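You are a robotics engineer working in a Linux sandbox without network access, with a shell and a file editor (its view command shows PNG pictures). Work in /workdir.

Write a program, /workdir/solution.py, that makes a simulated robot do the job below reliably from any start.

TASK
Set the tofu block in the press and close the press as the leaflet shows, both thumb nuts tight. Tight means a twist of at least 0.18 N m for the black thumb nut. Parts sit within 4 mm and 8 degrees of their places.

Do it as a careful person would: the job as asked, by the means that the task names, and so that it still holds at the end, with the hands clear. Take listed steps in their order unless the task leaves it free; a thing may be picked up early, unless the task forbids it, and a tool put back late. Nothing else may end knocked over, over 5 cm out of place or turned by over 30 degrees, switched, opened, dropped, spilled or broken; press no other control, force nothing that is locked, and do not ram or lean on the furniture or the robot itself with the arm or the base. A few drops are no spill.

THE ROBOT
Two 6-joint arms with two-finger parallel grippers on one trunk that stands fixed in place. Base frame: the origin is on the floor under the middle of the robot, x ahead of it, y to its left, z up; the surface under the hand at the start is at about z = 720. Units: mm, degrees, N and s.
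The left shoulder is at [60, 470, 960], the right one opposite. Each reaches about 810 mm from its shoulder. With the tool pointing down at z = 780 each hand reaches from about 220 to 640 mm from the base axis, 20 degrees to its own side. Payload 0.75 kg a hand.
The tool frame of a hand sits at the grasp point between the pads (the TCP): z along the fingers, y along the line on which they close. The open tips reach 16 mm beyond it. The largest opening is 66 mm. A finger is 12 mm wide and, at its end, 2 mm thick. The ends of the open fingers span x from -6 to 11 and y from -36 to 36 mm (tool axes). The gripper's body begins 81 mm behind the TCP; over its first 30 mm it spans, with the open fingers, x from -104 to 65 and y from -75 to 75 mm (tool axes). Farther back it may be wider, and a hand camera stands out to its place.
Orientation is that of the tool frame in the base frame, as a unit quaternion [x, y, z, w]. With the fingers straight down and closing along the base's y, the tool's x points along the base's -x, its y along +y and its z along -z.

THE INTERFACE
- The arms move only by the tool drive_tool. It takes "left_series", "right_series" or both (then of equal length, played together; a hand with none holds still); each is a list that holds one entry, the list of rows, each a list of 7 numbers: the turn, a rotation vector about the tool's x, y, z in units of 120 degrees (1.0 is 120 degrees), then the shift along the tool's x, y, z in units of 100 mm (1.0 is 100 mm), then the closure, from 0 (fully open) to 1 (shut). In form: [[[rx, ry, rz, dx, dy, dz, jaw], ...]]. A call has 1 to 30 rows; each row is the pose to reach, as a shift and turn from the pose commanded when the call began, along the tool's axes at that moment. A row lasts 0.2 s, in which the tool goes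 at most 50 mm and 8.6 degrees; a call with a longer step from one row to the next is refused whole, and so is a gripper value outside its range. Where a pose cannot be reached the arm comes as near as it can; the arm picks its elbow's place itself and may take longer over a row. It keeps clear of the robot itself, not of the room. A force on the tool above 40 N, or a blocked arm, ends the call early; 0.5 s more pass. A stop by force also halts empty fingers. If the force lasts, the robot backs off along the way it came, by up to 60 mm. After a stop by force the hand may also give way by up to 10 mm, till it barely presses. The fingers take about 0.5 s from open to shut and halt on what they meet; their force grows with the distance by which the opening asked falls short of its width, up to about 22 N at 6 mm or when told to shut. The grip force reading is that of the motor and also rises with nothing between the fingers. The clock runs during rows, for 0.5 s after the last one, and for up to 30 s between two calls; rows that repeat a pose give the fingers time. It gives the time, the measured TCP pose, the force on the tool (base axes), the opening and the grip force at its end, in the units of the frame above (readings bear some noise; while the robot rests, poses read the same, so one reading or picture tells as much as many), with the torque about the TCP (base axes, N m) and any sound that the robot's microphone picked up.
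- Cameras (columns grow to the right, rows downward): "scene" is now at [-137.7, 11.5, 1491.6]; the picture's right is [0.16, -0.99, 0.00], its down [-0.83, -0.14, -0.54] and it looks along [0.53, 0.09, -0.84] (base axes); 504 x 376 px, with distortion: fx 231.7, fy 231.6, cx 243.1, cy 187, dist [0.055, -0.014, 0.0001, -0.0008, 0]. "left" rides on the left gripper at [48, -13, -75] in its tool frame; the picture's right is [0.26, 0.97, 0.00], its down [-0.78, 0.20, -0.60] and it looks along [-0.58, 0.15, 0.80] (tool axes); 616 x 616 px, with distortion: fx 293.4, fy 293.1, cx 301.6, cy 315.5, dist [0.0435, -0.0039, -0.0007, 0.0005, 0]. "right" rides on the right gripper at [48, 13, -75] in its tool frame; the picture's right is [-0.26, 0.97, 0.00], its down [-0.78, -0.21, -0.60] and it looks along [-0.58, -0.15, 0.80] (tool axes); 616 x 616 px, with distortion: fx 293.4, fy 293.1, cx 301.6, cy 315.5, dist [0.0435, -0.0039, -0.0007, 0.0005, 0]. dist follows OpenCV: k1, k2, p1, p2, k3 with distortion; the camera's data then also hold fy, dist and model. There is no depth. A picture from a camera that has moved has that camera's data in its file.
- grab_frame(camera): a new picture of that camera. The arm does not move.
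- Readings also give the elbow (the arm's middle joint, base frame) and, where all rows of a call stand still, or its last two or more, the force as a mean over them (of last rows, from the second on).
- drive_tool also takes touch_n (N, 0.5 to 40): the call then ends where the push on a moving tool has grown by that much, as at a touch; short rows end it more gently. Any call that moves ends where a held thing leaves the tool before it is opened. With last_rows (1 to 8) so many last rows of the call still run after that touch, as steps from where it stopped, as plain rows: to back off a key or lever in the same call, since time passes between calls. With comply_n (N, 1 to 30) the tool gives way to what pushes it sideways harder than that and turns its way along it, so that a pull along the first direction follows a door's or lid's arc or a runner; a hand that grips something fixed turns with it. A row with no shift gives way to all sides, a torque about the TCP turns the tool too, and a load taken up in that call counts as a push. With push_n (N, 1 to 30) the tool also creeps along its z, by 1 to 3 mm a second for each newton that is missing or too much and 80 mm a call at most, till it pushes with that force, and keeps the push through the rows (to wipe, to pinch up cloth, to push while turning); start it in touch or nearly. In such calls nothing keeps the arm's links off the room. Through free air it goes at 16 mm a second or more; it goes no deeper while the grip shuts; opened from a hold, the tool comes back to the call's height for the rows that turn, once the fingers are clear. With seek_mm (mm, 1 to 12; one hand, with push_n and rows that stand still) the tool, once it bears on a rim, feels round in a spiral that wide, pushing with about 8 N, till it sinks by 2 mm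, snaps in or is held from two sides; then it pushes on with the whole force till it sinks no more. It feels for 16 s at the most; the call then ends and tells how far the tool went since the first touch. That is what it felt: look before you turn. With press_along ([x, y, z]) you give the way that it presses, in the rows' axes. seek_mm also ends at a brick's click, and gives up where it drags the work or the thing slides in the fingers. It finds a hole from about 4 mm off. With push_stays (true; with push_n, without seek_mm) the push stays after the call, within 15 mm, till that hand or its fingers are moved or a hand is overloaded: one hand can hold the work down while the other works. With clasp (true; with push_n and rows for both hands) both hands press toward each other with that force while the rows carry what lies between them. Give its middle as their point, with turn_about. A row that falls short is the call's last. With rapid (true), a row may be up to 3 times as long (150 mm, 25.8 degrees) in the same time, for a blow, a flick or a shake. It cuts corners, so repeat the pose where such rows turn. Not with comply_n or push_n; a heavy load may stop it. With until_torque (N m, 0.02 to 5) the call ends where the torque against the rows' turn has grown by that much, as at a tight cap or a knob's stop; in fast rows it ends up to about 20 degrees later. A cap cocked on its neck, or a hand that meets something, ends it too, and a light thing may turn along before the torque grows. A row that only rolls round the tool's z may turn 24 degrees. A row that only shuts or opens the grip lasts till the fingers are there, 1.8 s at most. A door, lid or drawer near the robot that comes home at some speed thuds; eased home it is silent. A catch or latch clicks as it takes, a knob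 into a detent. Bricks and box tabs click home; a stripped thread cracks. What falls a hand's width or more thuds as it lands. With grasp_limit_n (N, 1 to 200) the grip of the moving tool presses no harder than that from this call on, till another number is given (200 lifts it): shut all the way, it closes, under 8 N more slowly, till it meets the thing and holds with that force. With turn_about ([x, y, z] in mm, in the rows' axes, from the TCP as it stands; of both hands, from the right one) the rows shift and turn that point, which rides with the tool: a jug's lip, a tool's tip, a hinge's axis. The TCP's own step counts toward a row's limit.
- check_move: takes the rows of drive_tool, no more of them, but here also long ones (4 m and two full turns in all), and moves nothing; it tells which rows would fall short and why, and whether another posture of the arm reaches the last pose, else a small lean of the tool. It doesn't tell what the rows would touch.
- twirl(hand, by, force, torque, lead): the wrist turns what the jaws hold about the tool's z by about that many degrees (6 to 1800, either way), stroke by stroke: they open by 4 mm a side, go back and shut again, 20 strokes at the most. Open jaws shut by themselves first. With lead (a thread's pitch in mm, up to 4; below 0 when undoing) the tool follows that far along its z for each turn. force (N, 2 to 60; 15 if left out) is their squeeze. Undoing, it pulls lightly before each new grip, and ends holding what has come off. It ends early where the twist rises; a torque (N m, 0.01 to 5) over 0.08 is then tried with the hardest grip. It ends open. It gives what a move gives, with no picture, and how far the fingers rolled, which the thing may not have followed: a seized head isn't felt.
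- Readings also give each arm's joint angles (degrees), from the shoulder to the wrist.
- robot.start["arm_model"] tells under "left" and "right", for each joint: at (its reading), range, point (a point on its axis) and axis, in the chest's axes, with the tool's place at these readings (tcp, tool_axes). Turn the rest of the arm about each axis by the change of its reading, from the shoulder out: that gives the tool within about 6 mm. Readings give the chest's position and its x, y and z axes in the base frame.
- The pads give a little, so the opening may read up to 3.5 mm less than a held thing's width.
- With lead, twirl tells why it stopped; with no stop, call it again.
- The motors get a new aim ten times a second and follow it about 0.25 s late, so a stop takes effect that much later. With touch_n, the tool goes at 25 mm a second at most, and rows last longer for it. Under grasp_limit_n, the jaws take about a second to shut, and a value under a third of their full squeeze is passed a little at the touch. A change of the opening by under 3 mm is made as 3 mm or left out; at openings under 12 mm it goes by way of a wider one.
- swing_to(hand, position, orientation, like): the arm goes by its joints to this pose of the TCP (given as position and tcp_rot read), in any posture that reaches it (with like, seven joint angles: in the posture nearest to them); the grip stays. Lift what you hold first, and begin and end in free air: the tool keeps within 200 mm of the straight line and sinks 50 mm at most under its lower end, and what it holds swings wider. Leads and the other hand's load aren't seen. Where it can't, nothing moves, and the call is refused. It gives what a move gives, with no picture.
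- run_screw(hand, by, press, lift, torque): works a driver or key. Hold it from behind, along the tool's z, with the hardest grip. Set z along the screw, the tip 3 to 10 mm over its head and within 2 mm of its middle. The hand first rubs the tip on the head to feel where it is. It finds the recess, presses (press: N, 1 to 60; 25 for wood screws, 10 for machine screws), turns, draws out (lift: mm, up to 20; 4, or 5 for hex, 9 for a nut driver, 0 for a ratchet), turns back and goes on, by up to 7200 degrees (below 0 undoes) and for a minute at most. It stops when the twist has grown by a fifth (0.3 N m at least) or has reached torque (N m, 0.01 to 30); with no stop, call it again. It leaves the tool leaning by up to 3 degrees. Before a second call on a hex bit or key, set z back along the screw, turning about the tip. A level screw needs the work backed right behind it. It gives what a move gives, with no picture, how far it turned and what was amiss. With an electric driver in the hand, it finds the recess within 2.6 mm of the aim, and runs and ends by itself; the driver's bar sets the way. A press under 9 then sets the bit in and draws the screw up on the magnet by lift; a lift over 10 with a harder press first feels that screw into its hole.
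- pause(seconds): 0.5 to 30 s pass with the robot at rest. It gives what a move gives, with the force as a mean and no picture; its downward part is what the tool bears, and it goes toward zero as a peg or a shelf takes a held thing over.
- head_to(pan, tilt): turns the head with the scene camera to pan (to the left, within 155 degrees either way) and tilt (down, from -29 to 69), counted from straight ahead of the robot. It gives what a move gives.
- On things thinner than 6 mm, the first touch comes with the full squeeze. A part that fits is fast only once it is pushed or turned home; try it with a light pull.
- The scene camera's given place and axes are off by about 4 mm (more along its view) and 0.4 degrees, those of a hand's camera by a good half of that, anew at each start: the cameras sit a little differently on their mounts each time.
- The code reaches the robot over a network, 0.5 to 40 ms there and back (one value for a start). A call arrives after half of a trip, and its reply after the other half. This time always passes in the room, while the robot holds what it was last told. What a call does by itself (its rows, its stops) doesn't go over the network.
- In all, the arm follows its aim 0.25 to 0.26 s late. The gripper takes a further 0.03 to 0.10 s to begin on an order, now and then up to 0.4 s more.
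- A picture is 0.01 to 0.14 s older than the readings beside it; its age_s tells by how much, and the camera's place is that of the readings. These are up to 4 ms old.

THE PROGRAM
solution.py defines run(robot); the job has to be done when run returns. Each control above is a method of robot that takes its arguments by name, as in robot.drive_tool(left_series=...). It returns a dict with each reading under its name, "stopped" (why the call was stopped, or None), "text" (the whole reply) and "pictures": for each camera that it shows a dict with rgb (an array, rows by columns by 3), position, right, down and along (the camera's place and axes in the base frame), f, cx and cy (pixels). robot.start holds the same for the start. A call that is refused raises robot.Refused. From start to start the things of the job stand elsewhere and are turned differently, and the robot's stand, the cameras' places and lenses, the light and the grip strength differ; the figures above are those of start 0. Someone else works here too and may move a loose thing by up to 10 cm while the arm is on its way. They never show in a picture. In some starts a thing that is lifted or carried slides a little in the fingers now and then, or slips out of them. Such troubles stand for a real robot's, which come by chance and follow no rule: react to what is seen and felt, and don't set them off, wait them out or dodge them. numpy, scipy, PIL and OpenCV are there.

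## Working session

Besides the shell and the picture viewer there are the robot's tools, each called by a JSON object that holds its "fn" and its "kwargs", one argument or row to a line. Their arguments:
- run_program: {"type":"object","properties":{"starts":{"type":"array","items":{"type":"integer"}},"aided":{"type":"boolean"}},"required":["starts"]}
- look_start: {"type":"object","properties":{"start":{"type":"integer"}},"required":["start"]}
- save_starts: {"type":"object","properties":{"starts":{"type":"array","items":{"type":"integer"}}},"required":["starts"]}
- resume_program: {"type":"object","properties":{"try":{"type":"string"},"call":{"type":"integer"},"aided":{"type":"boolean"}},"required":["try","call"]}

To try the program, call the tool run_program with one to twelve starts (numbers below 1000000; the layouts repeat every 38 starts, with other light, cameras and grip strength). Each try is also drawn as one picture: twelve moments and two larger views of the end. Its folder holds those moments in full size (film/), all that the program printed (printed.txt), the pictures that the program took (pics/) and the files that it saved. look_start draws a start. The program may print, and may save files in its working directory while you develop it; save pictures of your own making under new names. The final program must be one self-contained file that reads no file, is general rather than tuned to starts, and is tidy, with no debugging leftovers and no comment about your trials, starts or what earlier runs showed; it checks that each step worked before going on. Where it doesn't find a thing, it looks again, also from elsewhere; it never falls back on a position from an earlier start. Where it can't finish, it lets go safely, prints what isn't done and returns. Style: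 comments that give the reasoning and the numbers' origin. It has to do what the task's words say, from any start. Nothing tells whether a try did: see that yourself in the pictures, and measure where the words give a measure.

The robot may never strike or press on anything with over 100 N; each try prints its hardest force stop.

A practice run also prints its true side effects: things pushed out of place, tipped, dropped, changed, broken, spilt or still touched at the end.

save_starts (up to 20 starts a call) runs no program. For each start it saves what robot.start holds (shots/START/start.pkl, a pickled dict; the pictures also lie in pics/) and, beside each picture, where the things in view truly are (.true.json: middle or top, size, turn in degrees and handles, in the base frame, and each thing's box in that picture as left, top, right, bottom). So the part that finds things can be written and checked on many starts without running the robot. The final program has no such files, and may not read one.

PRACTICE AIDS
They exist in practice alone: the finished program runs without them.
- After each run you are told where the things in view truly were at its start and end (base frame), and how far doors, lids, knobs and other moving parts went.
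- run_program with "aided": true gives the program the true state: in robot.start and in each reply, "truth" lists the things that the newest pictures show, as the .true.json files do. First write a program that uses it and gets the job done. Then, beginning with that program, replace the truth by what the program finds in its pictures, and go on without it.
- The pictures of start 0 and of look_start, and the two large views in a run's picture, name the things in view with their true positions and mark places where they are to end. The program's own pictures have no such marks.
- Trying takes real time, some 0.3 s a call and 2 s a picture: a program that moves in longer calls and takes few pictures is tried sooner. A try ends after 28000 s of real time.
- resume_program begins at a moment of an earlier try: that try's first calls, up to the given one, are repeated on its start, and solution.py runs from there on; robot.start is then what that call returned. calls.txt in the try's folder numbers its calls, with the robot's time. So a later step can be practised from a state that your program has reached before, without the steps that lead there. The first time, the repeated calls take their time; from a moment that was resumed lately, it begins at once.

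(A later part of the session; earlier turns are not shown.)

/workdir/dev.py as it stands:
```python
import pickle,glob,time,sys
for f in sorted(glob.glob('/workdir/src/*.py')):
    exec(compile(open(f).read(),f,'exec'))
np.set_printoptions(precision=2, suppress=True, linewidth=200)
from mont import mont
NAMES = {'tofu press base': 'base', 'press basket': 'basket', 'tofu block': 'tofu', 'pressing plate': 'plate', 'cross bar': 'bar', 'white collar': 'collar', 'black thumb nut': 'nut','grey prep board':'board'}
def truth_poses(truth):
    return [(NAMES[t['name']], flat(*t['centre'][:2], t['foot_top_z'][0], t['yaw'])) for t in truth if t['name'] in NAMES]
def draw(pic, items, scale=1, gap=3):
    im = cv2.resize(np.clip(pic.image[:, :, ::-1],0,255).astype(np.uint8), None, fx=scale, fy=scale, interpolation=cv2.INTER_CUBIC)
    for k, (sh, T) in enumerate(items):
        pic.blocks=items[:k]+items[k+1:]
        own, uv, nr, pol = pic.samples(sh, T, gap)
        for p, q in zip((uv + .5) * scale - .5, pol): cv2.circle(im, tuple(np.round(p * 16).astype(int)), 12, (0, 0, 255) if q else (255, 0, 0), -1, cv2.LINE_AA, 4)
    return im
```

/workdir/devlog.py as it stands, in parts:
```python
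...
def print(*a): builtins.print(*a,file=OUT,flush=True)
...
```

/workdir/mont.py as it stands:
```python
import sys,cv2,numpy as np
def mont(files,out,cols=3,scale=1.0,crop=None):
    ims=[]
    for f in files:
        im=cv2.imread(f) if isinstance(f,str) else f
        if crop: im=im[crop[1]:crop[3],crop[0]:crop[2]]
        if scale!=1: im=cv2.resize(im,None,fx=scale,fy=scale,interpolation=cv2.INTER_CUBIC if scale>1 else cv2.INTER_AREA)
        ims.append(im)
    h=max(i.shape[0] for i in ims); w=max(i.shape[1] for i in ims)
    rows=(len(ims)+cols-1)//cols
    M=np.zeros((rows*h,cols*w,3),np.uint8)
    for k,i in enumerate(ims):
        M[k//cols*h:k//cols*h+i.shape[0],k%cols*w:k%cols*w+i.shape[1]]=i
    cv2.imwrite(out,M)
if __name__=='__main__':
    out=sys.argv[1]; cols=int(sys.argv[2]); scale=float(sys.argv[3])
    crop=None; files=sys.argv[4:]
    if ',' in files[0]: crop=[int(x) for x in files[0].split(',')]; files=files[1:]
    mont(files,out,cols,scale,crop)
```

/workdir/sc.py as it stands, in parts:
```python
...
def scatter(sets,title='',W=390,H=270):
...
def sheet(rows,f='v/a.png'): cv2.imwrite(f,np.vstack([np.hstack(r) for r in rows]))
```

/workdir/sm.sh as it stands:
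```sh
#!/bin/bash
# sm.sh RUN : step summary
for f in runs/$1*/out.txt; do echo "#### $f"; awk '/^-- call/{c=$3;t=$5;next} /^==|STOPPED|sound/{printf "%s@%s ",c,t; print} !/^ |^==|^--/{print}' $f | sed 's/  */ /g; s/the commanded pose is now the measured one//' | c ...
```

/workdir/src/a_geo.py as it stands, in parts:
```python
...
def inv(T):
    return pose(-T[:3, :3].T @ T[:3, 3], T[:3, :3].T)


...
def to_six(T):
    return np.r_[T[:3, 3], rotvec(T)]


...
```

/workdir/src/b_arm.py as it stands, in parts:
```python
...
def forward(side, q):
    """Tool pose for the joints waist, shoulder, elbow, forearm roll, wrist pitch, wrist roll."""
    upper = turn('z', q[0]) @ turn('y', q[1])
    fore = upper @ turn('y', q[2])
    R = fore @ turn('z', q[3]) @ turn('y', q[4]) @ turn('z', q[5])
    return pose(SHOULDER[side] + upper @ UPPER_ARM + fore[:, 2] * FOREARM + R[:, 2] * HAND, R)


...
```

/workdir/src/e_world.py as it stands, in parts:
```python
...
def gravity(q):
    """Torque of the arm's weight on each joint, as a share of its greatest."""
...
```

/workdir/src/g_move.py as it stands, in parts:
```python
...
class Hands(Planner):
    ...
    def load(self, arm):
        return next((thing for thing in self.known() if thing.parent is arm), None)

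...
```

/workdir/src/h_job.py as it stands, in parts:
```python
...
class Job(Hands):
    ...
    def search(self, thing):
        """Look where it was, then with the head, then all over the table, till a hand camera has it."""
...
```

```bash
cd /workdir; ls runs | tail -12; ./sm.sh 026_start26 | head -80; cat t16.py; cat show.py
```

```text
018_start15
019_start15
020_start15
021_start15
022_start15
023_start15
024_start0
025_start15
026_start11
026_start13
026_start26
026_start3
#### runs/026_start26/out.txt
27@42.7 == aside plate left 4 [484. 294. 729.]
48@69.9 == aside collar left 6 [509. 208. 729.]
69@96.4 == base left 59 [412. 97. 729.]
69@96.4 == SETBACK the base is not as it was
78@110.4 == base left 59 [412. 97. 729.]
78@110.4 [90] drive_tool STOPPED: stopped in row 20 (left hand): the held thing left the tool; 
78@110.4 == SETBACK the left arm was stopped: stopped in row 20 (left hand): the held thing left the tool; 
97@137.1 == base left 36 [405. 105. 729.]
97@137.1 [109] drive_tool STOPPED: stopped in row 7 (left hand): the held thing left the tool; 
97@137.1 == SETBACK the left arm was stopped: stopped in row 7 (left hand): the held thing left the tool; 
116@163.5 == base left 36 [405. 105. 729.]
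131@185.9 == install basket left 2 [-34. 32. 43. 180. -0. 0.]
155@215.4 == seated basket [-0.2 -0.5 -0.5 0.2 0.2 0.4]
155@215.4 == install tofu left 22 [ 2. 0. 31. 0. 180. 0.]
155@215.4 [166] drive_tool STOPPED: stopped in row 4 (left hand): the held thing left the tool; 
155@215.4 == SETBACK the left arm was stopped: stopped in row 4 (left hand): the held thing left the tool; 
173@240.3 == install tofu left 22 [ 2. 0. 31. 0. 180. 0.]
206@280.9 == seated tofu [ -0.3 -0.2 -0.8 -0.8 -0.1 180. ]
206@280.9 == install plate left 3 [ -2. 0. 26. 180. -0. 0.]
226@305.9 == seated plate [ 0.5 -0.3 2.7 0.4 -0.1 0.4]
226@305.9 == install bar right 32 [-22. 0. 11. 174. -0. 47.]
253@342.6 == seated bar [ 1.2 -0.1 0.6 -0.1 0.3 0.1]
253@342.6 == install collar right 24 [ 4. 0. 19. -0. -174. -0.]
282@376.9 == seated collar [ 0.6 0.2 0.2 -1.1 -0.5 -179.6]
282@376.9 == install collar left 19 [ -2. -1. 19. 174. 47. 0.]
307@411.9 == seated collar [-0.6 0.6 0.2 -0.4 -0.1 30. ]
307@411.9 == aside nut right 23 [411. 68. 817.]
331@442.3 == search nut
335@451.6 == install nut left 0 [ 0. 0. 22. 156. 90. 0.]
362@484.1 == seated nut [ -0.1 0.3 7.1 -0.1 0.1 -166.3]
362@484.1 == aside nut right 26 [411. 68. 817.]
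395@528.8 == install nut left 4 [ 0. 0. 22. 156. -90. 0.]
425@569.9 == seated nut [ 0.1 0.2 7.3 -0.1 -0.3 -60. ]
425@569.9 == screw 1 98.5 inf left
485@657.0 == screw -1 98.5 inf left
550@749.9 == screw -1 0 0.13 left
595@801.3 == screw 1 0 0.27 left
The press is closed and both nuts are tight.
from dev import *
TR=pickle.load(open(f'runs/{sys.argv[1]}/tr.pkl','rb'))
for t in TR:
    if int(sys.argv[2])<=t['n']<=int(sys.argv[3]):
        g=t['path'][-1]; e=forward(t['side'],t['q'])[:3,3]-forward(t['side'],g)[:3,3]
        print(t['n'],t['side'][0],len(t['path']),'want',(g-t['q0'])[:5].round(2),'got',(t['q']-t['q0'])[:5].round(2),'lag',(t['q']-t['aim'])[:5].round(2),'err',e.round(1),'F',t['F'][2])
"""show.py RUN cols scale idx [overlay=1] [crop]"""
from dev import *
log=pickle.load(open(glob.glob('runs/'+sys.argv[1]+'*/log.pkl')[0],'rb'))
shapes={k:v[0]() for k,v in KINDS.items()}
ims=[]; sc=float(sys.argv[3]); ov=int(sys.argv[5]) if len(sys.argv)>5 else 1
for i in eval(sys.argv[4]):
    l=log[i]; d=dict(l['pic'],rgb=cv2.imdecode(l['pic']['rgb'],1)); pic=Picture(d)
    im=cv2.resize(np.clip(pic.image[:, :, ::-1],0,255).astype(np.uint8), None, fx=sc, fy=sc, interpolation=cv2.INTER_CUBIC if sc>1 else cv2.INTER_AREA)
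    items=[(shapes[k],T) for k,T in l['poses'] if k!='board']+[(fingers_shape(l['opening']),l['tool'])]
    for k,(sh,T) in enumerate((items+[(shapes[k],T) for k,T in l['poses'] if k=='board'])*ov):
        pic.blocks=items[:k]+items[k+1:]
        own,uv,nr,pol=pic.samples(sh,T,5/sc**.5)
        for p,q in zip((uv+.5)*sc-.5,pol): cv2.circle(im,tuple(np.round(p*16).astype(int)),10,(0,0,255) if q else (255,0,0),-1,cv2.LINE_AA,4)
    im=cv2.rotate(im,cv2.ROTATE_180)
    if len(sys.argv)>6: x0,y0,x1,y1=[int(sc*int(a)) for a in sys.argv[6].split(',')]; im=im[y0:y1,x0:x1].copy()
    cv2.putText(im,str(i),(5,25),0,0.9,(0,255,255),2); ims.append(im)
mont(ims,'v/a.png',int(sys.argv[2]),1)
```

```bash
cd /workdir; for s in 26 3; do echo "### $s"; grep -E "^   nut|== screw|twist" runs/026_start$s/out.txt | cut -c1-140 | head -90; done
```

```text
### 26
   nut [  75.9    0.3  104.1   -0.1    0.1 -166.3] [412.7  90.4  86.5]
   nut [-75.9   0.2 104.3  -0.1  -0.3 -60. ] [410.3  88.8  88.3]
== screw 1 98.5 inf left
   nut [  75.8    0.2  104.2   -0.1    0.1 -166.2] [410.6  89.1  88.3]
   nut [  75.9    0.4  103.1   -0.     0.1 -107.6] [410.6  88.6  88.2]
   nut [ 75.9   0.3 102.1   0.    0.1 -46.2] [412.6  88.8  87. ]
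   nut [ 76.    0.4 100.9   0.    0.1  13.6] [412.7  88.3  86.9]
   nut [ 75.9   0.4 100.    0.1  -0.   73.8] [412.7  88.9  87. ]
   nut [ 75.9   0.5  98.8   0.1  -0.1 134.3] [412.7  88.5  87. ]
   nut [76.   0.4 98.4  0.2  0.  39.8] [413.4  89.7  86.6]
== screw -1 98.5 inf left
   nut [-76.1   0.2 104.2  -0.   -0.2 -60. ] [413.6  89.2  86.8]
   nut [-76.    0.3 103.   -0.1  -0.1  -0. ] [409.6  86.5  89.4]
   nut [-79.9   0.5 102.1  -0.1  -0.1  53.5] [400.2  84.   95.4]
   nut [-79.9   0.3 100.9  -0.1   0.  112.6] [399.2  82.9  96. ]
   nut [-76.1   0.3 100.   -0.2  -0.1 172.3] [399.3  78.8  96.4]
   nut [ -76.     0.3   98.9    0.1   -0.  -127.9] [399.5  77.5  96.7]
   nut [-76.    0.2  98.5   0.   -0.1 123.3] [399.   77.   96.9]
== screw -1 0 0.13 left
   nut [-76.1   0.3  98.6   0.1  -0.1 123.3] [399.   76.7  96.9]
   twist 4 0.03 0.48 [-4.4, 7.4, 10.4] 30.3
   twist 30 0.05 0.72 [-7.5, 8.4, 8.9] 30.3
   twist 30 0.08 0.9 [-8.6, 10.3, 8.5] 30.3
   twist 9 0.03 0.32 [-4.9, 6.3, 9.2] 30.3
   twist 30 0.03 0.47 [-3.4, 0.7, 14.6] 30.3
   twist 30 0.07 0.71 [-7.4, 8.8, 7.6] 30.3
   twist 30 0.02 0.7 [-5.5, 6.7, 8.6] 30.3
   twist 30 0.03 0.58 [-4.0, 6.2, 8.2] 30.3
   twist 30 0.04 0.48 [-4.8, 5.1, 6.4] 30.3
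   twist 30 0.01 0.79 [0.0, 0.3, 13.5] 30.3
   twist 30 0.03 0.78 [-1.9, 1.6, 6.7] 30.3
   nut [ -76.1    0.4   97.5   -0.     0.2 -163.3] [393.9  72.1 101. ]
   twist 4 0.01 0.53 [-5.3, 6.8, 10.7] 30.3
   twist 30 0.02 0.75 [-4.1, 5.4, 14.1] 30.3
   twist 30 0.05 0.8 [-1.7, 2.1, 12.6] 30.3
   twist 30 0.03 0.62 [-6.0, 8.2, 7.1] 30.3
   twist 30 0.04 0.6 [-1.8, 1.7, 10.1] 30.3
   twist 30 0.03 0.7 [-2.5, 4.5, 9.7] 30.3
   twist 30 0.04 0.72 [-2.8, 2.6, 9.0] 30.3
   twist 30 0.12 1.0 [-8.6, 10.3, 6.3] 30.3
   twist 5 0.06 0.55 [0.2, 1.1, 14.9] 30.3
   twist 30 0.36 1.73 [1.0, -1.0, 13.4] 30.7
   twist 4 0.28 1.52 [-8.1, 10.0, 6.4] 30.7
   nut [-76.2   0.3  96.4   0.1  -0.  -54.4] [394.2  71.3 100.9]
== screw 1 0 0.27 left
   nut [76.1  0.2 98.6  0.1 -0.2 40.1] [395.   71.8 100.8]
   twist 4 0.05 0.81 [-4.3, 4.0, 14.9] 30.3
   twist 30 0.17 1.39 [-3.6, 3.4, 17.1] 30.3
   twist 14 0.03 1.04 [-3.6, 3.3, 15.0] 30.3
   twist 30 0.21 1.43 [-4.6, 4.0, 9.5] 30.3
   twist 10 0.15 0.93 [-2.9, 2.7, 16.9] 30.3
   twist 16 0.2 1.22 [-1.9, 2.1, 9.7] 30.3
   twist 11 0.15 1.53 [-3.4, 3.7, 7.2] 30.3
   twist 16 0.21 1.54 [-2.8, 3.1, 9.6] 30.3
   twist 10 0.22 0.99 [-2.6, 2.1, 8.9] 30.3
   twist 9 0.24 1.46 [-2.4, 2.2, 15.0] 30.3
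   twist 7 0.26 1.51 [-4.3, 3.6, 6.9] 30.3
   twist 5 0.27 1.54 [-1.9, 2.4, 14.6] 30.3
   nut [  76.1    0.3   98.1    0.3    0.  -119.5] [395.5  71.2 100.5]
### 3
   nut [-76.    0.2 103.8  -0.   -0.  156.4] [448.8  29.1  90.5]
   nut [  75.8   -0.1  104.     0.1    0.  -171.9] [449.7  29.2  91.2]
== screw -1 98.5 inf right
   nut [-75.8   0.1 104.   -0.3   0.2 156.5] [448.7  29.1  90.2]
   nut [ -76.     0.3  103.3    0.3   -0.3 -142.9] [449.3  28.8  90.9]
   nut [-76.    0.2 101.9   0.2  -0.2 -82.2] [449.4  29.1  90.6]
   nut [-75.9   0.2 100.9   0.1  -0.3 -22. ] [449.2  29.2  90.4]
   nut [-75.7   0.3  99.6  -0.1  -0.2  37.2] [449.1  29.7  90.2]
   nut [-75.9   0.3  98.8  -0.2  -0.2  97.8] [449.2  29.1  90.4]
   nut [-75.8   0.3  98.2  -0.   -0.1  10.3] [453.2  27.6  86.8]
== screw 1 98.5 inf left
   nut [  76.     0.1  104.2   -0.3   -0.2 -172.3] [450.7  27.4  89.1]
   nut [  76.     0.1  103.2   -0.1   -0.1 -109.8] [453.6  27.2  90.5]
   nut [ 76.    0.2 101.8  -0.1  -0.1 -50.1] [453.2  27.3  89.6]
   nut [ 76.    0.2 100.8  -0.1   0.    8.9] [454.4  28.7  90.1]
   nut [75.9  0.1 99.7 -0.  -0.  68.9] [455.8  28.6  91.3]
   nut [ 75.9   0.2  98.6  -0.1   0.1 128.5] [456.5  28.9  91.3]
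== screw 1 0 0.13 left
   nut [ 76.    0.   98.8  -0.1   0.1 128.6] [454.1  27.9  89.8]
   twist 4 0.06 0.5 [-3.1, 2.9, 9.0] 30.4
   twist 30 0.05 0.39 [-4.3, 4.1, 6.3] 30.4
   twist 30 0.06 0.62 [-2.2, 0.9, 10.9] 30.4
   twist 30 0.07 0.68 [-7.4, 6.2, 4.8] 30.4
   twist 30 0.01 0.59 [-4.0, 4.5, 6.0] 30.4
   twist 30 0.09 0.72 [-5.1, 3.8, 3.0] 30.4
   twist 8 0.02 0.1 [-1.0, 0.3, 10.3] 30.4
   twist 30 0.04 0.57 [-2.0, 1.3, 4.1] 30.4
   twist 30 0.01 0.66 [-1.7, 3.0, 3.8] 30.4
   twist 30 0.05 0.77 [-1.6, 2.1, 8.2] 30.4
   twist 30 0.03 0.69 [-2.3, 1.8, 7.5] 30.4
   nut [  75.9    0.    97.3   -0.    -0.1 -152.2] [456.5  28.2  91.5]
   twist 4 0.05 0.48 [-4.4, 3.5, 4.5] 30.4
   twist 30 0.04 0.97 [-5.4, 4.6, 5.5] 30.4
   twist 30 0.06 0.61 [-7.5, 6.5, 7.1] 30.4
   twist 30 0.02 0.77 [-5.0, 5.8, 11.0] 30.4
   twist 30 -0.01 0.19 [-3.0, 4.3, 11.7] 30.4
   twist 30 -0.01 0.46 [-1.1, 2.9, 10.1] 30.4
   twist 30 0.02 0.63 [-0.9, 3.6, 1.7] 30.4
   twist 30 0.02 0.44 [1.1, 2.2, 7.3] 30.4
   twist 30 0.05 0.65 [-2.1, 1.2, 2.1] 30.4
   nut [ 75.9  -0.   96.5  -0.    0.  -34.1] [455.   28.4  90. ]
   twist 4 0.02 0.2 [-3.7, 3.8, 4.1] 30.0
   twist 30 0.05 0.48 [-0.5, -1.6, 8.8] 30.0
   twist 30 -0.01 0.61 [0.3, -0.8, 10.1] 30.0
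   twist 30 0.01 0.56 [-2.0, -0.7, 3.6] 30.0
   twist 30 0.02 0.6 [-1.2, 0.2, 4.3] 30.0
   twist 30 0.05 0.58 [-1.7, 0.8, 3.1] 30.0
   twist 30 0.04 0.7 [-0.7, 0.3, 9.5] 30.0
   twist 30 0.07 0.68 [-0.4, 0.8, 6.3] 30.0
   twist 30 0.03 0.59 [-1.9, 1.7, 8.4] 30.0
   nut [75.9 -0.1 95.8  0.1  0.1 82.7] [456.7  28.9  91.1]
   twist 4 0.4 1.78 [-1.5, 0.3, 8.3] 30.4
   nut [76.   0.1 95.9  0.3  0.3 82.1] [453.4  28.9  88.1]
== screw -1 0 0.27 right
   nut [-75.6   0.2  98.4  -0.1  -0.1   8.5] [454.8  29.4  89.6]
   twist 4 0.03 0.25 [-3.8, -3.7, 14.0] 27.0
   twist 30 0.04 0.62 [-7.8, -9.8, 10.0] 27.0
   twist 30 0.04 0.54 [-2.2, -2.2, 11.5] 27.0
   twist 30 0.0 0.75 [-2.3, -2.1, 6.6] 27.0
   twist 30 0.03 0.62 [2.2, 0.8, 12.5] 27.0
   twist 30 0.03 0.83 [-1.2, -3.3, 8.7] 27.0
   twist 30 0.02 0.85 [-2.7, -3.0, 14.0] 27.0
   twist 30 0.05 0.93 [-8.4, -8.8, 7.8] 27.0
   twist 30 0.06 0.73 [-7.7, -9.0, 10.8] 27.0
== screw -1 0 0.27 right
   nut [-75.9   0.3  97.3  -0.2   0.2 126.2] [427.5  17.   72.8]
   twist 4 0.6 2.49 [-5.8, -7.3, 8.2] 30.0
   nut [-76.    0.3  97.5   0.1   0.2 125.7] [428.9  16.8  71.4]
```

```bash
cd /workdir; awk '$1>=155 && $1<=186' runs/026_start26/trace.txt | cut -c1-170; echo; awk '$1>=84 && $1<=130' runs/026_start26/trace.txt | cut -c1-170
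```

```text
156 220.7 real 6.1 left rows 20 [386.3, 248.5, 902.2] F [3.6, -1.4, 0.1] M [0.04, 0.13, 0.01] open 65.9 grip 0.0 pics 0
157 223.0 real 3.3 left rows 9 [388.5, 306.6, 852.0] F [0.9, 0.1, 1.8] M [0.02, 0.09, -0.01] open 65.9 grip 0.2 pics 0
159 224.2 real 1.2 left rows 2 [388.3, 306.7, 851.6] F [0.2, -1.1, 1.9] M [0.05, 0.13, 0.02] open 65.9 grip 0.0 pics 0
160 226.1 real 2.1 left rows 7 [388.9, 305.9, 788.9] F [0.6, 0.1, 1.7] M [0.02, 0.08, -0.03] open 65.9 grip 0.0 pics 0
162 227.4 real 1.1 left rows 2 [388.7, 306.0, 788.5] F [0.0, -0.6, 1.5] M [0.04, 0.09, -0.01] open 65.9 grip 0.0 pics 0
163 229.1 real 1.8 left rows 6 [388.7, 304.3, 759.4] F [1.3, -0.6, 1.7] M [0.03, 0.09, -0.05] open 65.9 grip 0.1 pics 0
164 230.1 real 0.9 left rows 2 [386.6, 306.5, 759.1] F [-1.1, 0.4, 1.0] M [-0.07, -0.07, 0.01] open 65.9 grip 0.1 pics 0
165 231.0 real 0.9 left rows 2 [387.7, 307.5, 758.9] F [0.8, 0.8, 0.5] M [0.0, 0.11, 0.01] open 65.9 grip 0.1 pics 0
166 232.5 real 2.5 left rows 8 [387.6, 307.4, 758.5] F [0.0, -0.3, 2.2] M [0.06, 0.08, -0.04] open 52.5 grip 1.7 pics 0
167 233.6 real 2.7 left rows 2 [387.5, 307.5, 758.4] F [0.7, 1.0, 0.2] M [0.06, 0.03, 0.0] open 65.9 grip 0.0 pics 0
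168 235.3 real 1.8 left rows 6 [392.1, 308.7, 820.4] F [-0.8, 0.2, -2.5] M [-0.06, -0.09, 0.05] open 65.9 grip 0.1 pics 0
169 236.3 real 1.1 left rows 2 [392.9, 308.5, 821.0] F [-0.7, -0.9, -1.4] M [-0.01, -0.07, 0.02] open 65.9 grip 0.0 pics 0
171 238.5 real 2.2 left rows 6 [394.8, 309.8, 882.8] F [-0.1, -0.5, -2.6] M [-0.05, -0.04, 0.05] open 65.9 grip 0.1 pics 0
172 239.4 real 0.9 left rows 2 [395.0, 309.7, 883.1] F [-0.6, -0.7, -2.3] M [-0.08, -0.09, 0.0] open 65.9 grip 0.1 pics 0
173 240.3 real 0.9 right rows 2 [297.7, -428.1, 1005.7] F [0.1, 0.3, -0.6] M [0.02, 0.0, 0.0] open 65.9 grip 0.1 pics 0
174 241.5 real 1.2 left rows 3 [389.3, 308.0, 851.3] F [0.5, -0.5, 1.9] M [0.04, 0.11, 0.0] open 65.9 grip 0.0 pics 0
176 242.7 real 1.0 left rows 2 [389.1, 308.0, 851.0] F [0.9, -0.6, 2.0] M [0.08, 0.06, 0.0] open 65.9 grip 0.0 pics 0
177 244.6 real 2.0 left rows 7 [387.6, 308.4, 789.5] F [1.1, -0.6, 1.7] M [0.09, 0.1, 0.0] open 65.9 grip 0.1 pics 0
179 245.9 real 1.1 left rows 2 [387.3, 308.5, 789.2] F [0.9, -0.7, 0.9] M [0.06, 0.13, -0.01] open 65.9 grip 0.1 pics 0
180 246.8 real 1.5 left rows 2 [388.2, 310.0, 787.2] F [-1.1, 1.2, 2.4] M [0.06, 0.1, -0.02] open 65.9 grip 0.1 pics 0
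181 247.7 real 1.0 left rows 2 [389.0, 307.5, 787.2] F [-0.7, 0.7, 2.0] M [0.04, 0.09, 0.01] open 65.9 grip 0.1 pics 0
182 248.6 real 0.9 left rows 2 [387.8, 310.0, 786.2] F [-0.1, 0.8, 0.1] M [-0.02, 0.03, 0.04] open 65.9 grip 0.1 pics 0
183 249.6 real 0.9 left rows 2 [388.9, 307.8, 786.0] F [-0.2, -0.2, 0.9] M [0.05, 0.09, -0.02] open 65.9 grip 0.0 pics 0
184 251.3 real 1.5 left rows 6 [388.3, 308.7, 758.9] F [-0.1, -0.4, 2.0] M [0.0, 0.1, 0.04] open 65.9 grip 0.0 pics 0
185 254.2 real 5.9 left rows 8 [387.9, 309.0, 757.6] F [1.8, -0.3, 2.8] M [-0.03, 0.1, 0.04] open 46.2 grip 6.3 pics 0
186 255.7 real 2.6 left rows 5 [388.2, 308.7, 785.6] F [-0.2, 0.7, -4.5] M [0.01, -0.11, 0.0] open 45.1 grip 7.2 pics 0

84 117.3 real 1.1 left rows 2 [520.4, 32.2, 764.7] F [-2.7, 5.0, 1.8] M [0.08, 0.06, 0.0] open 25.9 grip 0.0 pics 0
85 118.3 real 1.0 left rows 2 [525.0, 28.7, 766.6] F [-1.7, 2.8, 1.6] M [0.08, 0.08, -0.01] open 25.9 grip 0.2 pics 0
86 119.2 real 0.9 left rows 2 [523.5, 28.9, 765.8] F [-4.7, 5.4, 1.3] M [-0.06, -0.08, 0.0] open 25.9 grip 0.0 pics 0
87 120.1 real 1.0 left rows 2 [522.9, 29.6, 765.4] F [-3.1, 3.8, 1.5] M [-0.09, -0.05, -0.01] open 25.9 grip 0.0 pics 0
88 121.5 real 1.3 left rows 4 [530.4, 28.1, 748.6] F [-5.4, 4.6, 0.8] M [-0.06, -0.06, -0.04] open 25.9 grip 0.0 pics 0
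89 123.6 real 3.3 left rows 2 [531.9, 28.3, 748.7] F [-1.0, -0.7, 6.8] M [0.14, 0.19, 0.1] open 9.2 grip 7.8 pics 0
90 129.3 real 12.2 left rows 20 [426.4, 74.2, 761.0] F [1.9, -2.9, -0.6] M [0.04, 0.01, 0.02] open 0.0 grip 19.5 pics 0
91 130.4 real 1.6 left rows 2 [426.4, 74.6, 760.8] F [-0.6, 1.5, -0.1] M [-0.09, 0.03, 0.0] open 25.9 grip 0.0 pics 0
92 132.3 real 1.9 left rows 6 [402.7, 73.9, 830.2] F [2.7, -3.3, -1.0] M [-0.02, 0.01, 0.01] open 25.9 grip 0.1 pics 0
93 133.4 real 1.1 left rows 2 [402.3, 74.2, 830.0] F [1.6, -4.1, -2.3] M [-0.05, 0.05, 0.02] open 65.9 grip 0.0 pics 0
95 135.3 real 2.0 left rows 5 [376.4, 80.1, 894.6] F [1.6, -2.8, -1.5] M [-0.07, -0.04, -0.09] open 65.9 grip 0.0 pics 0
96 136.2 real 1.1 left rows 2 [376.2, 80.3, 894.7] F [1.8, -2.1, -0.8] M [-0.1, -0.03, -0.05] open 65.9 grip 0.0 pics 0
97 137.1 real 1.6 right rows 2 [297.7, -428.0, 1005.5] F [0.6, 0.2, 0.4] M [0.01, 0.04, -0.01] open 65.9 grip 0.1 pics 0
98 141.8 real 4.3 left rows 8 [409.1, 69.1, 836.7] F [0.6, -0.8, 1.4] M [0.09, 0.04, 0.0] open 65.9 grip 0.1 pics 0
100 143.2 real 1.4 left rows 2 [409.2, 69.5, 835.7] F [0.8, -0.3, 0.4] M [0.08, 0.05, 0.03] open 25.9 grip 0.1 pics 0
101 145.1 real 1.9 left rows 7 [430.3, 65.4, 776.3] F [-3.1, 3.2, 0.9] M [0.05, 0.04, 0.01] open 25.9 grip 0.0 pics 0
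103 146.2 real 1.1 left rows 2 [430.6, 65.2, 776.4] F [-2.7, 3.1, 0.3] M [0.1, 0.07, 0.06] open 25.9 grip 0.1 pics 0
104 147.2 real 1.0 left rows 2 [426.4, 68.1, 774.9] F [-1.7, 1.8, 0.8] M [-0.08, -0.08, -0.02] open 25.9 grip 0.0 pics 0
105 148.1 real 1.0 left rows 2 [425.8, 69.2, 774.6] F [-1.4, 3.1, 0.9] M [-0.09, -0.04, 0.0] open 25.9 grip 0.1 pics 0
106 149.6 real 1.6 left rows 5 [433.7, 66.7, 755.5] F [-3.1, 2.5, 1.0] M [0.1, 0.08, 0.02] open 25.9 grip 0.0 pics 0
107 150.5 real 1.1 left rows 2 [432.8, 69.1, 755.2] F [-1.6, 1.5, 0.9] M [-0.03, -0.08, -0.06] open 25.9 grip 0.1 pics 0
108 153.3 real 4.3 left rows 2 [432.7, 68.9, 755.3] F [-2.3, 2.1, -0.4] M [-0.1, -0.01, -0.08] open 5.9 grip 5.1 pics 0
109 155.6 real 4.7 left rows 18 [402.7, 85.5, 761.5] F [-0.8, 1.5, 0.8] M [-0.09, -0.02, -0.03] open 0.0 grip 19.4 pics 0
110 156.7 real 1.1 left rows 2 [402.9, 85.5, 761.6] F [-0.4, 0.9, -0.1] M [-0.07, 0.04, 0.03] open 25.9 grip 0.0 pics 0
111 158.2 real 1.6 left rows 5 [385.7, 83.6, 825.9] F [1.9, -3.7, -1.4] M [-0.1, -0.07, -0.02] open 25.9 grip 0.0 pics 0
112 159.8 real 1.7 left rows 2 [386.1, 83.7, 826.2] F [-0.3, 0.5, -0.2] M [-0.07, -0.01, -0.04] open 65.9 grip 0.1 pics 0
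114 161.6 real 2.0 left rows 5 [367.2, 80.8, 888.8] F [0.1, 0.5, -2.5] M [-0.04, -0.07, -0.06] open 65.9 grip 0.0 pics 0
115 162.6 real 1.5 left rows 2 [367.3, 80.6, 889.3] F [1.0, 0.4, -1.6] M [-0.07, -0.11, -0.05] open 65.9 grip 0.0 pics 0
116 163.5 real 0.9 right rows 2 [297.7, -428.1, 1005.5] F [0.1, 0.7, -0.2] M [-0.02, -0.01, -0.04] open 65.9 grip 0.2 pics 0
117 167.4 real 3.6 left rows 5 [392.6, 79.7, 829.4] F [0.2, -0.4, 1.3] M [0.11, 0.09, 0.07] open 65.9 grip 0.0 pics 0
119 168.9 real 1.5 left rows 2 [392.5, 80.5, 827.7] F [0.4, 0.5, 0.5] M [0.08, 0.07, 0.0] open 25.9 grip 0.1 pics 0
120 170.8 real 2.1 left rows 7 [414.8, 74.8, 770.3] F [-1.8, 3.2, 1.0] M [0.08, 0.05, 0.01] open 25.9 grip 0.0 pics 0
122 172.0 real 1.2 left rows 2 [415.1, 74.6, 770.4] F [-1.6, 2.7, 1.2] M [0.09, 0.05, 0.04] open 25.9 grip 0.1 pics 0
123 172.9 real 1.2 left rows 2 [412.1, 76.8, 769.8] F [-0.3, 1.4, 0.0] M [-0.05, -0.03, -0.04] open 25.9 grip 0.0 pics 0
124 174.4 real 1.6 left rows 5 [419.3, 75.8, 754.5] F [-2.3, 2.4, 1.8] M [0.09, 0.09, 0.03] open 25.9 grip 0.1 pics 0
125 175.3 real 1.0 left rows 2 [418.4, 77.7, 754.0] F [-1.6, 1.7, 0.4] M [-0.1, -0.06, -0.05] open 25.9 grip 0.0 pics 0
126 178.2 real 4.8 left rows 2 [418.8, 79.0, 754.7] F [-1.4, -0.2, 8.7] M [0.11, 0.09, 0.05] open 6.3 grip 5.9 pics 0
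127 182.2 real 9.1 left rows 15 [356.5, 115.8, 761.6] F [6.1, -2.3, 0.4] M [0.11, -0.02, -0.04] open 4.8 grip 4.8 pics 0
128 183.3 real 2.2 left rows 2 [351.6, 112.9, 761.0] F [1.3, -1.9, -1.4] M [-0.09, -0.02, -0.07] open 25.9 grip 0.0 pics 0
129 184.8 real 1.9 left rows 5 [329.6, 112.6, 815.3] F [2.0, -2.6, -1.1] M [-0.1, -0.01, -0.06] open 25.9 grip 0.1 pics 0
130 185.9 real 1.1 left rows 2 [327.7, 113.1, 815.4] F [0.4, -1.0, -1.5] M [-0.05, -0.03, -0.01] open 65.9 grip 0.1 pics 0
```

```bash
cd /workdir; ls runs/026_start26; tail -30 runs/026_start26/printed.txt | cut -c1-260; sed -n 160,170p runs/026_start26/calls.txt | cut -c1-300
```

```text
calls.txt
ck.pkl
film
film.png
log.pkl
out.txt
pics
printed.txt
solution.py
tr.pkl
trace.txt
calls 623 pics 136 sim 842 real 1555 cpu 81 {'swing_to': 4, 'head_to': 1, 'grab_frame': 215, 'drive_tool': 1255}
160 226.1 s drive_tool
161 226.1 s grab_frame
162 227.4 s drive_tool
163 229.1 s drive_tool
164 230.1 s drive_tool
165 231.0 s drive_tool
166 232.5 s drive_tool
167 233.6 s drive_tool
168 235.3 s drive_tool
169 236.3 s drive_tool
170 236.3 s grab_frame
```

```bash
cd /workdir; export OMP_NUM_THREADS=1 OPENBLAS_NUM_THREADS=1; python3 t16.py 026_start26 80 130 | cut -c1-200; awk '/== base/{p=1} /== install basket/{p=0} p' runs/026_start26/out.txt | cut -c1-160
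```

```text
82 l 6 want [  1.55  11.07 -10.32  -0.54  -0.65] got [ 1.53 10.6  -8.99 -0.48 -1.4 ] lag [-0.19 -0.23  2.16  0.39 -0.55] err [-2.1  1.6 -2.1] F 0.7
85 l 1 want [ 0.    0.    0.    0.42 -0.74] got [ 0.01  0.39 -0.83  0.54 -0.79] lag [-0.16  0.2   1.24  0.08  0.14] err [ 2.3 -2.   0.9] F 1.6
86 l 1 want [ 0.    0.    0.   -0.37  0.87] got [ 0.01  0.27 -0.59 -0.6   0.9 ] lag [-0.16  0.48  0.65  0.14  0.23] err [ 0.9 -1.7  0.3] F 1.3
87 l 1 want [0.   0.   0.   0.06 0.56] got [-0.01  0.02 -0.02 -0.02  0.3 ] lag [-0.16  0.49  0.64 -0.05 -0.03] err [ 0.3 -0.9  0.1] F 1.5
88 l 3 want [ 0.46  3.21 -3.61 -0.28  0.25] got [ 0.46  3.87 -4.52 -0.34  0.56] lag [-0.19  0.62  0.34  0.18  0.38] err [ 0.7 -0.7 -2.3] F 0.8
92 l 5 want [-2.32 -9.38  5.63 -2.33  4.13] got [ -2.32 -10.84   5.03  -2.56   4.13] lag [ 0.07  1.58 -0.61 -0.01  0.06] err [ 3.6 -6.2 16.1] F -1.0
95 l 4 want [-2.52 -8.7   3.44 -2.44  5.62] got [ -2.33 -10.2    3.67  -2.31   5.05] lag [ 0.27  1.12 -0.14  0.22 -0.5 ] err [ 2.3 -1.2 12.2] F -1.5
98 l 7 want [  4.28  16.18 -17.53 -11.57  10.99] got [  4.55  15.36 -17.76 -11.95  11.22] lag [ 0.09 -0.86 -0.47 -0.39  0.39] err [ 2.5 -0.7  8.4] F 1.4
101 l 6 want [ 1.42  8.77 -2.51  1.48 -5.77] got [ 1.53  8.5  -3.33  1.44 -5.81] lag [-0.08 -0.73  0.42 -0.28  0.25] err [ 4.3 -4.2  6.6] F 0.9
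104 l 1 want [ 0.    0.    0.   -0.82  1.69] got [ 0.02  0.13 -0.21 -1.07  1.52] lag [-0.04 -0.59  0.18 -0.08 -0.45] err [ 0.3 -1.4 -0.3] F 0.8
105 l 1 want [0.   0.   0.   0.15 0.39] got [-0.01  0.05 -0.05  0.02  0.43] lag [-0.06 -0.54  0.13 -0.4  -0.34] err [-0.4 -0.3 -0.3] F 0.9
106 l 4 want [ 0.54  3.09 -1.33  0.4  -1.82] got [ 0.48  2.98 -1.67  0.57 -2.01] lag [-0.18 -0.73  0.48 -0.18  0.08] err [ 1.8 -2.7  2.9] F 1.0
107 l 1 want [ 0.    0.    0.   -0.19  0.92] got [ 0.01  0.16 -0.34 -0.06  1.15] lag [-0.17 -0.57  0.15  0.15 -0.13] err [ 1.  -0.2  0.1] F 0.9
111 l 4 want [-1.84 -8.05  2.48 -1.63  5.75] got [-1.75 -8.76  2.21 -1.75  6.04] lag [ 0.28  1.49 -0.64 -0.02  0.07] err [ 1.8 -1.5  7.3] F -1.4
114 l 4 want [-1.93 -6.97  0.09 -1.42  7.06] got [-2.19 -7.54 -0.01 -0.98  6.77] lag [-0.01  1.21  0.72  0.47 -0.33] err [ 0.5 -2.9  5.9] F -2.5
117 l 4 want [ 2.83  8.65 -2.64 -0.43 -5.65] got [ 2.83  8.33 -2.2  -0.25 -5.71] lag [-0.12 -0.94 -0.1  -0.17  0.21] err [-0.6  1.5  0.8] F 1.3
120 l 6 want [ 1.73  8.47 -3.27  1.13 -5.49] got [ 1.75  8.89 -4.22  1.   -5.18] lag [-0.1  -0.38 -0.13 -0.37  0.54] err [ 2.2 -2.8  0.5] F 1.0
123 l 1 want [ 0.    0.    0.   -0.43  1.05] got [ 0.02 -0.03  0.02 -0.81  0.93] lag [-0.07 -0.39 -0.18 -0.08 -0.34] err [-0.5 -0.7  0. ] F 0.0
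124 l 4 want [ 0.6   2.52 -1.17  0.34 -1.44] got [ 0.55  2.64 -1.8   0.29 -0.9 ] lag [-0.15 -0.44 -0.23 -0.37  0.95] err [ 1.  -1.5  1.7] F 1.8
125 l 1 want [ 0.    0.    0.   -0.14  0.48] got [ 0.02  0.03 -0.01 -0.07  0.58] lag [-0.14 -0.41 -0.24  0.14 -0.19] err [ 0.1  0.5 -0.2] F 0.4
127 l 14 want [ -4.83 -10.09  21.46   6.03  -8.95] got [ -4.33 -10.85  21.22   7.22  -9.21] lag [ 0.59  0.68 -0.51  0.87  0.15] err [ 8.2 -1.4  7.8] F 0.4
129 l 4 want [-2.12 -8.55  1.84 -3.    6.77] got [-2.56 -8.41  2.26 -2.5   6.49] lag [-0.05  1.16  0.01  0.61 -0.51] err [-2.9  0.1 -2.6] F -1.1
== base left 59 [412.  97. 729.]
  pic22 [71] l z828 base0.98 boar0.61! bar0.99 nut0.91
  pic23 [74] l z762 base0.51! boar0.59! bar0.95 nut0.84
== SETBACK the base is not as it was
-- call 78 t 110.4
== base left 59 [412.  97. 729.]
  pic24 [80] l z828 base0.98 boar0.63 bar0.98 nut0.88
  pic25 [83] l z767 base0.65 boar0.57! bar0.97
   settle [-2.26  1.65  0.02] z -2.5
   settle [ 2.34 -2.16 -0.09] z -0.5
   settle [ 0.86 -1.82 -0.15] z -1.4
   settle [ 0.25 -0.99 -0.19] z -1.8
   sink [ 0.7  -0.73 -2.32] [-5.4, 4.6, 0.8]
   settle [ 0.7  -0.73 -0.12] z -2.3
   gripped 9.2 7.8
   [90] drive_tool STOPPED: stopped in row 20 (left hand): the held thing left the tool; the commanded pose is now the measured one
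== SETBACK the left arm was stopped: stopped in row 20 (left hand): the held thing left the tool; the commanded pose is now the measured one
  pic26 [94] l z832 base0.95 boar0.43! bar0.97 nut0.92 nut0.78 coll1.00
-- call 97 t 137.1
== base left 36 [405. 105. 729.]
  pic27 [99] l z837 base0.99 bar1.00 nut0.96 nut0.86 coll1.00
  pic28 [102] l z777 base0.99 bar0.98 nut0.76
   settle [ 4.43 -4.85  0.19] z 7.0
   settle [ 0.23 -1.52  0.15] z 5.3
   settle [-0.38 -0.24 -0.25] z 4.9
   sink [ 1.86 -2.92  2.96] [-3.1, 2.5, 1.0]
   settle [ 1.86 -2.92 -0.39] z 3.0
   settle [ 0.95 -0.24  0.3 ] z 2.6
   gripped 5.9 5.1
   [109] drive_tool STOPPED: stopped in row 7 (left hand): the held thing left the tool; the commanded pose is now the measured one
== SETBACK the left arm was stopped: stopped in row 7 (left hand): the held thing left the tool; the commanded pose is now the measured one
  pic29 [113] l z827 base0.99 boar0.45! bar0.98 nut0.98 nut0.77 coll0.98
-- call 116 t 163.5
== base left 36 [405. 105. 729.]
  pic30 [118] l z830 base0.99 boar0.33! bar0.99 nut0.94 nut0.78 coll1.00
  pic31 [121] l z771 base0.99 bar0.99 nut0.89 nut0.79
   settle [ 2.45 -3.21 -0.09] z 0.7
   settle [-0.56 -0.69 -0.24] z -0.0
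   sink [ 1.02 -1.51  1.72] [-2.3, 2.4, 1.8]
   settle [ 1.02 -1.51 -0.15] z 1.8
   settle [0.09 0.58 0.14] z 1.2
   gripped 6.3 5.9
  pic32 [131] l z816 base0.92 boar0.77 bar0.96 nut0.96 nut0.70 coll1.00
-- call 131 t 185.9
```

```bash
cd /workdir; cat t15.py; cat sc.py; cat dev.py; python3 - <<'E'
import pickle,glob
for f in sorted(glob.glob('runs/*/tr.pkl')): print(f,len(pickle.load(open(f,'rb'))))
E
```

```text
from dev import *
from sc import *
rows=[]
for r,run in enumerate(['026_start13','026_start3','026_start26','026_start11']):
    TR=pickle.load(open(f'runs/{run}/tr.pkl','rb')); row=[]
    for j in (0,1,2,4):
        sets=[]
        for side,cs in (('left',((0,0,255),(255,0,0))),('right',((0,160,255),(200,200,0)))):
            X=[]
            for t in TR:
                if t['side']!=side: continue
                P=np.r_[[t['q0']],t['path']]
                d=np.diff(P[:,j]); w=t['way'][j]; run_=0
                for v in d[::-1]:
                    if v*w<-0.03: break
                    run_+=v*w
                if run_>0.5 and np.linalg.norm(t['F'])<5: X.append((gravity(t['q'])[j] if j else t['q'][0],t['q'][j]-t['aim'][j],w,run_))
            X=np.array(X)
            sets+=[(X[X[:,2]>0,:2],cs[0]),(X[X[:,2]<0,:2],cs[1])]
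        row.append(scatter(sets,f'{run} j{j}'))
    rows.append(row)
sheet(rows)
import cv2, numpy as np
def scatter(sets,title='',W=390,H=270):
    im=np.full((H,W,3),255,np.uint8); A=np.concatenate([np.array(s[0]).reshape(-1,2) for s in sets]); lo=np.percentile(A,0.3,0); hi=np.percentile(A,99.7,0); pad=(hi-lo)*.06+1e-6; lo-=pad; hi+=pad
    f=lambda p:(int(40+(p[0]-lo[0])/(hi[0]-lo[0])*(W-45)),int(H-20-(p[1]-lo[1])/(hi[1]-lo[1])*(H-40)))
    for k in (0,1):
        st=10**np.floor(np.log10((hi[k]-lo[k])/3)); st*=[1,2,5][int((hi[k]-lo[k])/st>8)+int((hi[k]-lo[k])/st>16)]
        for v in np.arange(np.ceil(lo[k]/st)*st,hi[k],st):
            a,b=lo.copy(),hi.copy(); a[k]=b[k]=v; cv2.line(im,f(a),f(b),(220,220,220)); p=f(a); cv2.putText(im,'%g'%round(v,4),(p[0]-10,H-5) if k==0 else (0,p[1]+4),0,.38,(0,0,0))
    for P,c in sets:
        for p in np.array(P).reshape(-1,2): cv2.circle(im,f(p),2,c,-1,cv2.LINE_AA)
    cv2.putText(im,title,(45,14),0,.45,(0,0,0)); return im
def sheet(rows,f='v/a.png'): cv2.imwrite(f,np.vstack([np.hstack(r) for r in rows]))
import pickle,glob,time,sys
for f in sorted(glob.glob('/workdir/src/*.py')):
    exec(compile(open(f).read(),f,'exec'))
np.set_printoptions(precision=2, suppress=True, linewidth=200)
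from mont import mont
NAMES = {'tofu press base': 'base', 'press basket': 'basket', 'tofu block': 'tofu', 'pressing plate': 'plate', 'cross bar': 'bar', 'white collar': 'collar', 'black thumb nut': 'nut','grey prep board':'board'}
def truth_poses(truth):
    return [(NAMES[t['name']], flat(*t['centre'][:2], t['foot_top_z'][0], t['yaw'])) for t in truth if t['name'] in NAMES]
def draw(pic, items, scale=1, gap=3):
    im = cv2.resize(np.clip(pic.image[:, :, ::-1],0,255).astype(np.uint8), None, fx=scale, fy=scale, interpolation=cv2.INTER_CUBIC)
    for k, (sh, T) in enumerate(items):
        pic.blocks=items[:k]+items[k+1:]
        own, uv, nr, pol = pic.samples(sh, T, gap)
        for p, q in zip((uv + .5) * scale - .5, pol): cv2.circle(im, tuple(np.round(p * 16).astype(int)), 12, (0, 0, 255) if q else (255, 0, 0), -1, cv2.LINE_AA, 4)
    return im
runs/026_start11/tr.pkl 541
runs/026_start13/tr.pkl 279
runs/026_start26/tr.pkl 259
runs/026_start3/tr.pkl 468
```

```bash
cd /workdir; export OMP_NUM_THREADS=1 OPENBLAS_NUM_THREADS=1; cat > t17.py <<'E'
from dev import *
from sc import *
import re
rows=[]
def data(run):
    TR=pickle.load(open(f'runs/{run}/tr.pkl','rb'))
    stops={'left':1e9,'right':1e9}
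    for l in open(f'runs/{run}/out.txt'):
        m=re.search(r'\[(\d+)\] drive_tool STOPPED.*\((left|right)',l)
        if m: stops[m[2]]=min(stops[m[2]],int(m[1]))
    out=[]
    for i,t in enumerate(TR):
        if t['n']>=stops[t['side']]: continue
        P=np.r_[[t['q0']],t['path']]
        sp=np.linalg.norm(forward(t['side'],P[-1])[:3,3]-forward(t['side'],P[-2])[:3,3])
        for j in range(5):
            d=np.diff(P[:,j]); w=t['way'][j]; run_=0
            for v in d[::-1]:
                if v*w<-0.03: break
                run_+=v*w
            if run_>0.5 and np.linalg.norm(t['F'])<7: out.append((j,t['side']=='left',gravity(t['q'])[j],t['q'][j]-t['aim'][j],w,run_,abs(d[-1]),sp,t['q'][2],t['n'],t['opening']))
    return np.array(out),stops
if __name__=='__main__':
  D=[data(r)[0] for r in ['026_start13','026_start3','026_start26','026_start11']]
  print([data(r)[1] for r in ['026_start13','026_start3','026_start26','026_start11']])
  for j in (1,2,4):
    row=[]
    for X in D:
        X=X[X[:,0]==j]; slow=X[:,7]<13
        row.append(scatter([(X[~slow&(X[:,4]>0)][:,2:4],(190,190,255)),(X[~slow&(X[:,4]<0)][:,2:4],(255,200,170)),(X[slow&(X[:,4]>0)][:,2:4],(0,0,220)),(X[slow&(X[:,4]<0)][:,2:4],(220,0,0))],f'j{j}'))
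    rows.append(row)
  sheet(rows)
E
python3 t17.py
```

```text
[{'left': 1000000000.0, 'right': 1000000000.0}, {'left': 1000000000.0, 'right': 1000000000.0}, {'left': 90, 'right': 1000000000.0}, {'left': 1000000000.0, 'right': 1000000000.0}]
```

View /workdir/v/a.png

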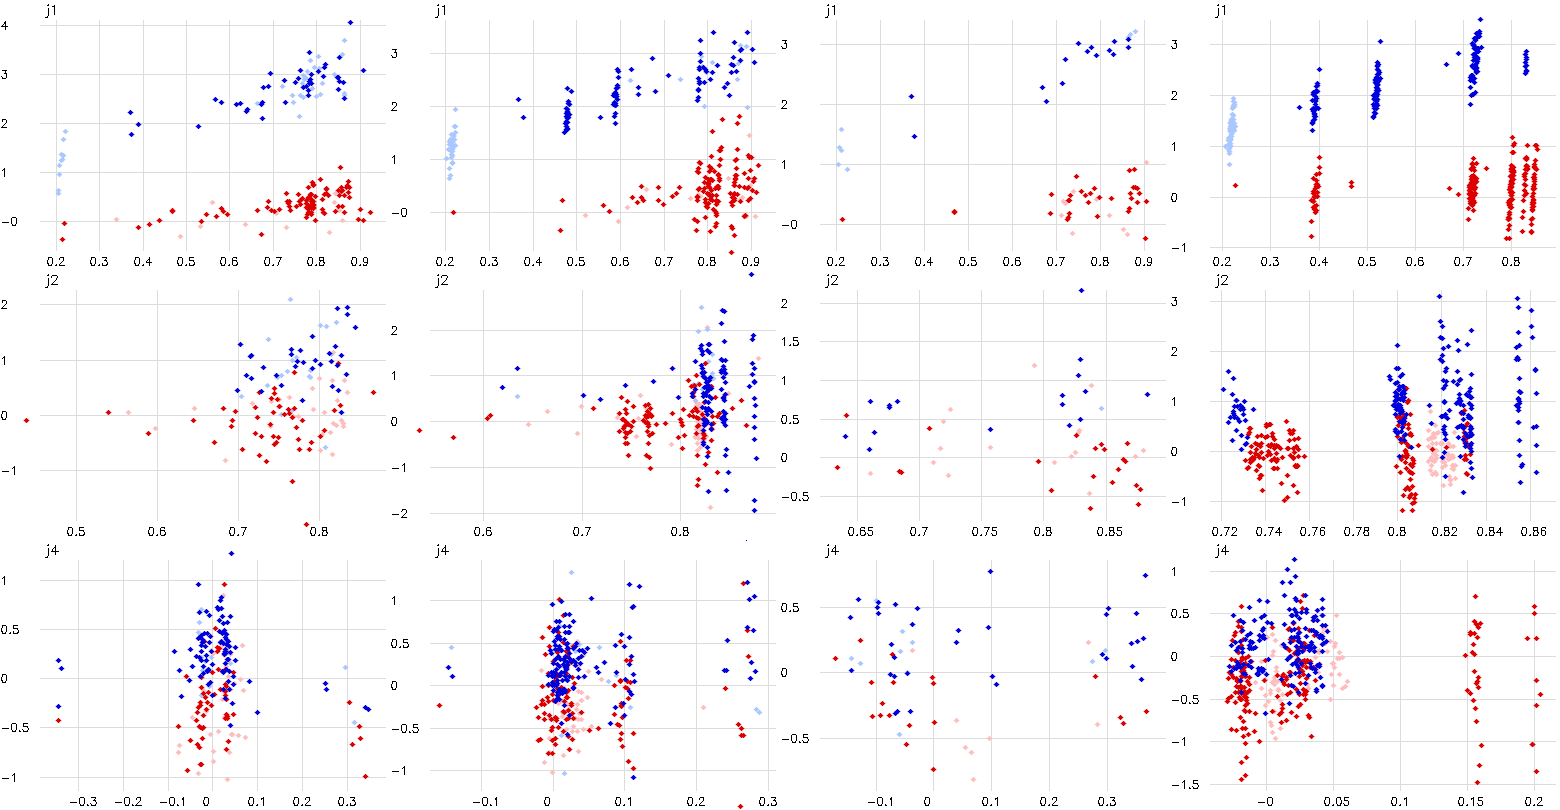

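```bash
cd /workdir; export OMP_NUM_THREADS=1 OPENBLAS_NUM_THREADS=1; cat > t18.py <<'E'
from dev import *
from sc import *
TR=pickle.load(open(f'runs/026_start11/tr.pkl','rb'))
from collections import defaultdict
G=defaultdict(list)
for t in TR:
    key=(t['side'],*np.round(forward(t['side'],t['path'][-1])[:3,3]/25).astype(int),len(t['path'])//4); G[key].append(t)
big=sorted(G.items(),key=lambda kv:-len(kv[1]))[:4]
rows=[]
for key,ts in big:
    print(key,len(ts),ts[0]['q'].round())
    L=np.array([t['q']-t['aim'] for t in ts]); C=np.array([to_six(forward(t['side'],t['q'])@inv(forward(t['side'],t['aim']))) for t in ts]); n=np.array([t['n'] for t in ts])
    C[:,:3]=[forward(t['side'],t['q'])[:3,3]-forward(t['side'],t['aim'])[:3,3] for t in ts]
    print(' sd joints',L.std(0),' sd cart',C.std(0),'autocorr',[round(np.corrcoef(L[1:,j],L[:-1,j])[0,1],2) for j in range(6)])
    rows.append([scatter([(np.c_[n,L[:,j]],(0,0,200))],f'j{j}') for j in (1,2,4)]+[scatter([(np.c_[n,C[:,j]],c) for j,c in enumerate([(0,0,200),(0,180,0),(200,0,0)])],'xyz')])
sheet(rows)
E
python3 t18.py
```

```text
('left', np.int64(22), np.int64(8), np.int64(37), 3) 61 [-31.  46.  47.   3.  86. -71.]
 sd joints [0.18 0.93 0.67 0.08 0.38 0.23]  sd cart [1.21 1.64 7.65 0.4  0.66 0.3 ] autocorr [np.float64(-0.26), np.float64(-0.28), np.float64(-0.2), np.float64(0.28), np.float64(-0.17), np.float64(-0.51)]
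('left', np.int64(22), np.int64(8), np.int64(37), 5) 31 [-31.  46.  48.   4.  85.  68.]
 sd joints [0.11 0.36 0.31 0.07 0.23 0.14]  sd cart [0.69 1.11 3.38 0.18 0.31 0.17] autocorr [np.float64(-0.06), np.float64(-0.14), np.float64(0.15), np.float64(0.09), np.float64(0.14), np.float64(0.16)]
('left', np.int64(12), np.int64(17), np.int64(40), 3) 31 [-11. -21. 122.   4.  77. -11.]
 sd joints [0.28 0.18 0.24 0.07 0.23 0.29]  sd cart [0.86 1.07 1.14 0.06 0.09 0.12] autocorr [np.float64(-0.15), np.float64(0.03), np.float64(-0.04), np.float64(0.31), np.float64(-0.07), np.float64(0.04)]
('right', np.int64(22), np.int64(-16), np.int64(37), 2) 31 [ 8. 30. 75.  2. 76.  1.]
 sd joints [0.16 0.26 0.43 0.09 0.28 0.19]  sd cart [1.16 1.29 0.96 0.09 0.1  0.13] autocorr [np.float64(-0.09), np.float64(0.21), np.float64(0.29), np.float64(-0.36), np.float64(0.34), np.float64(0.04)]
```

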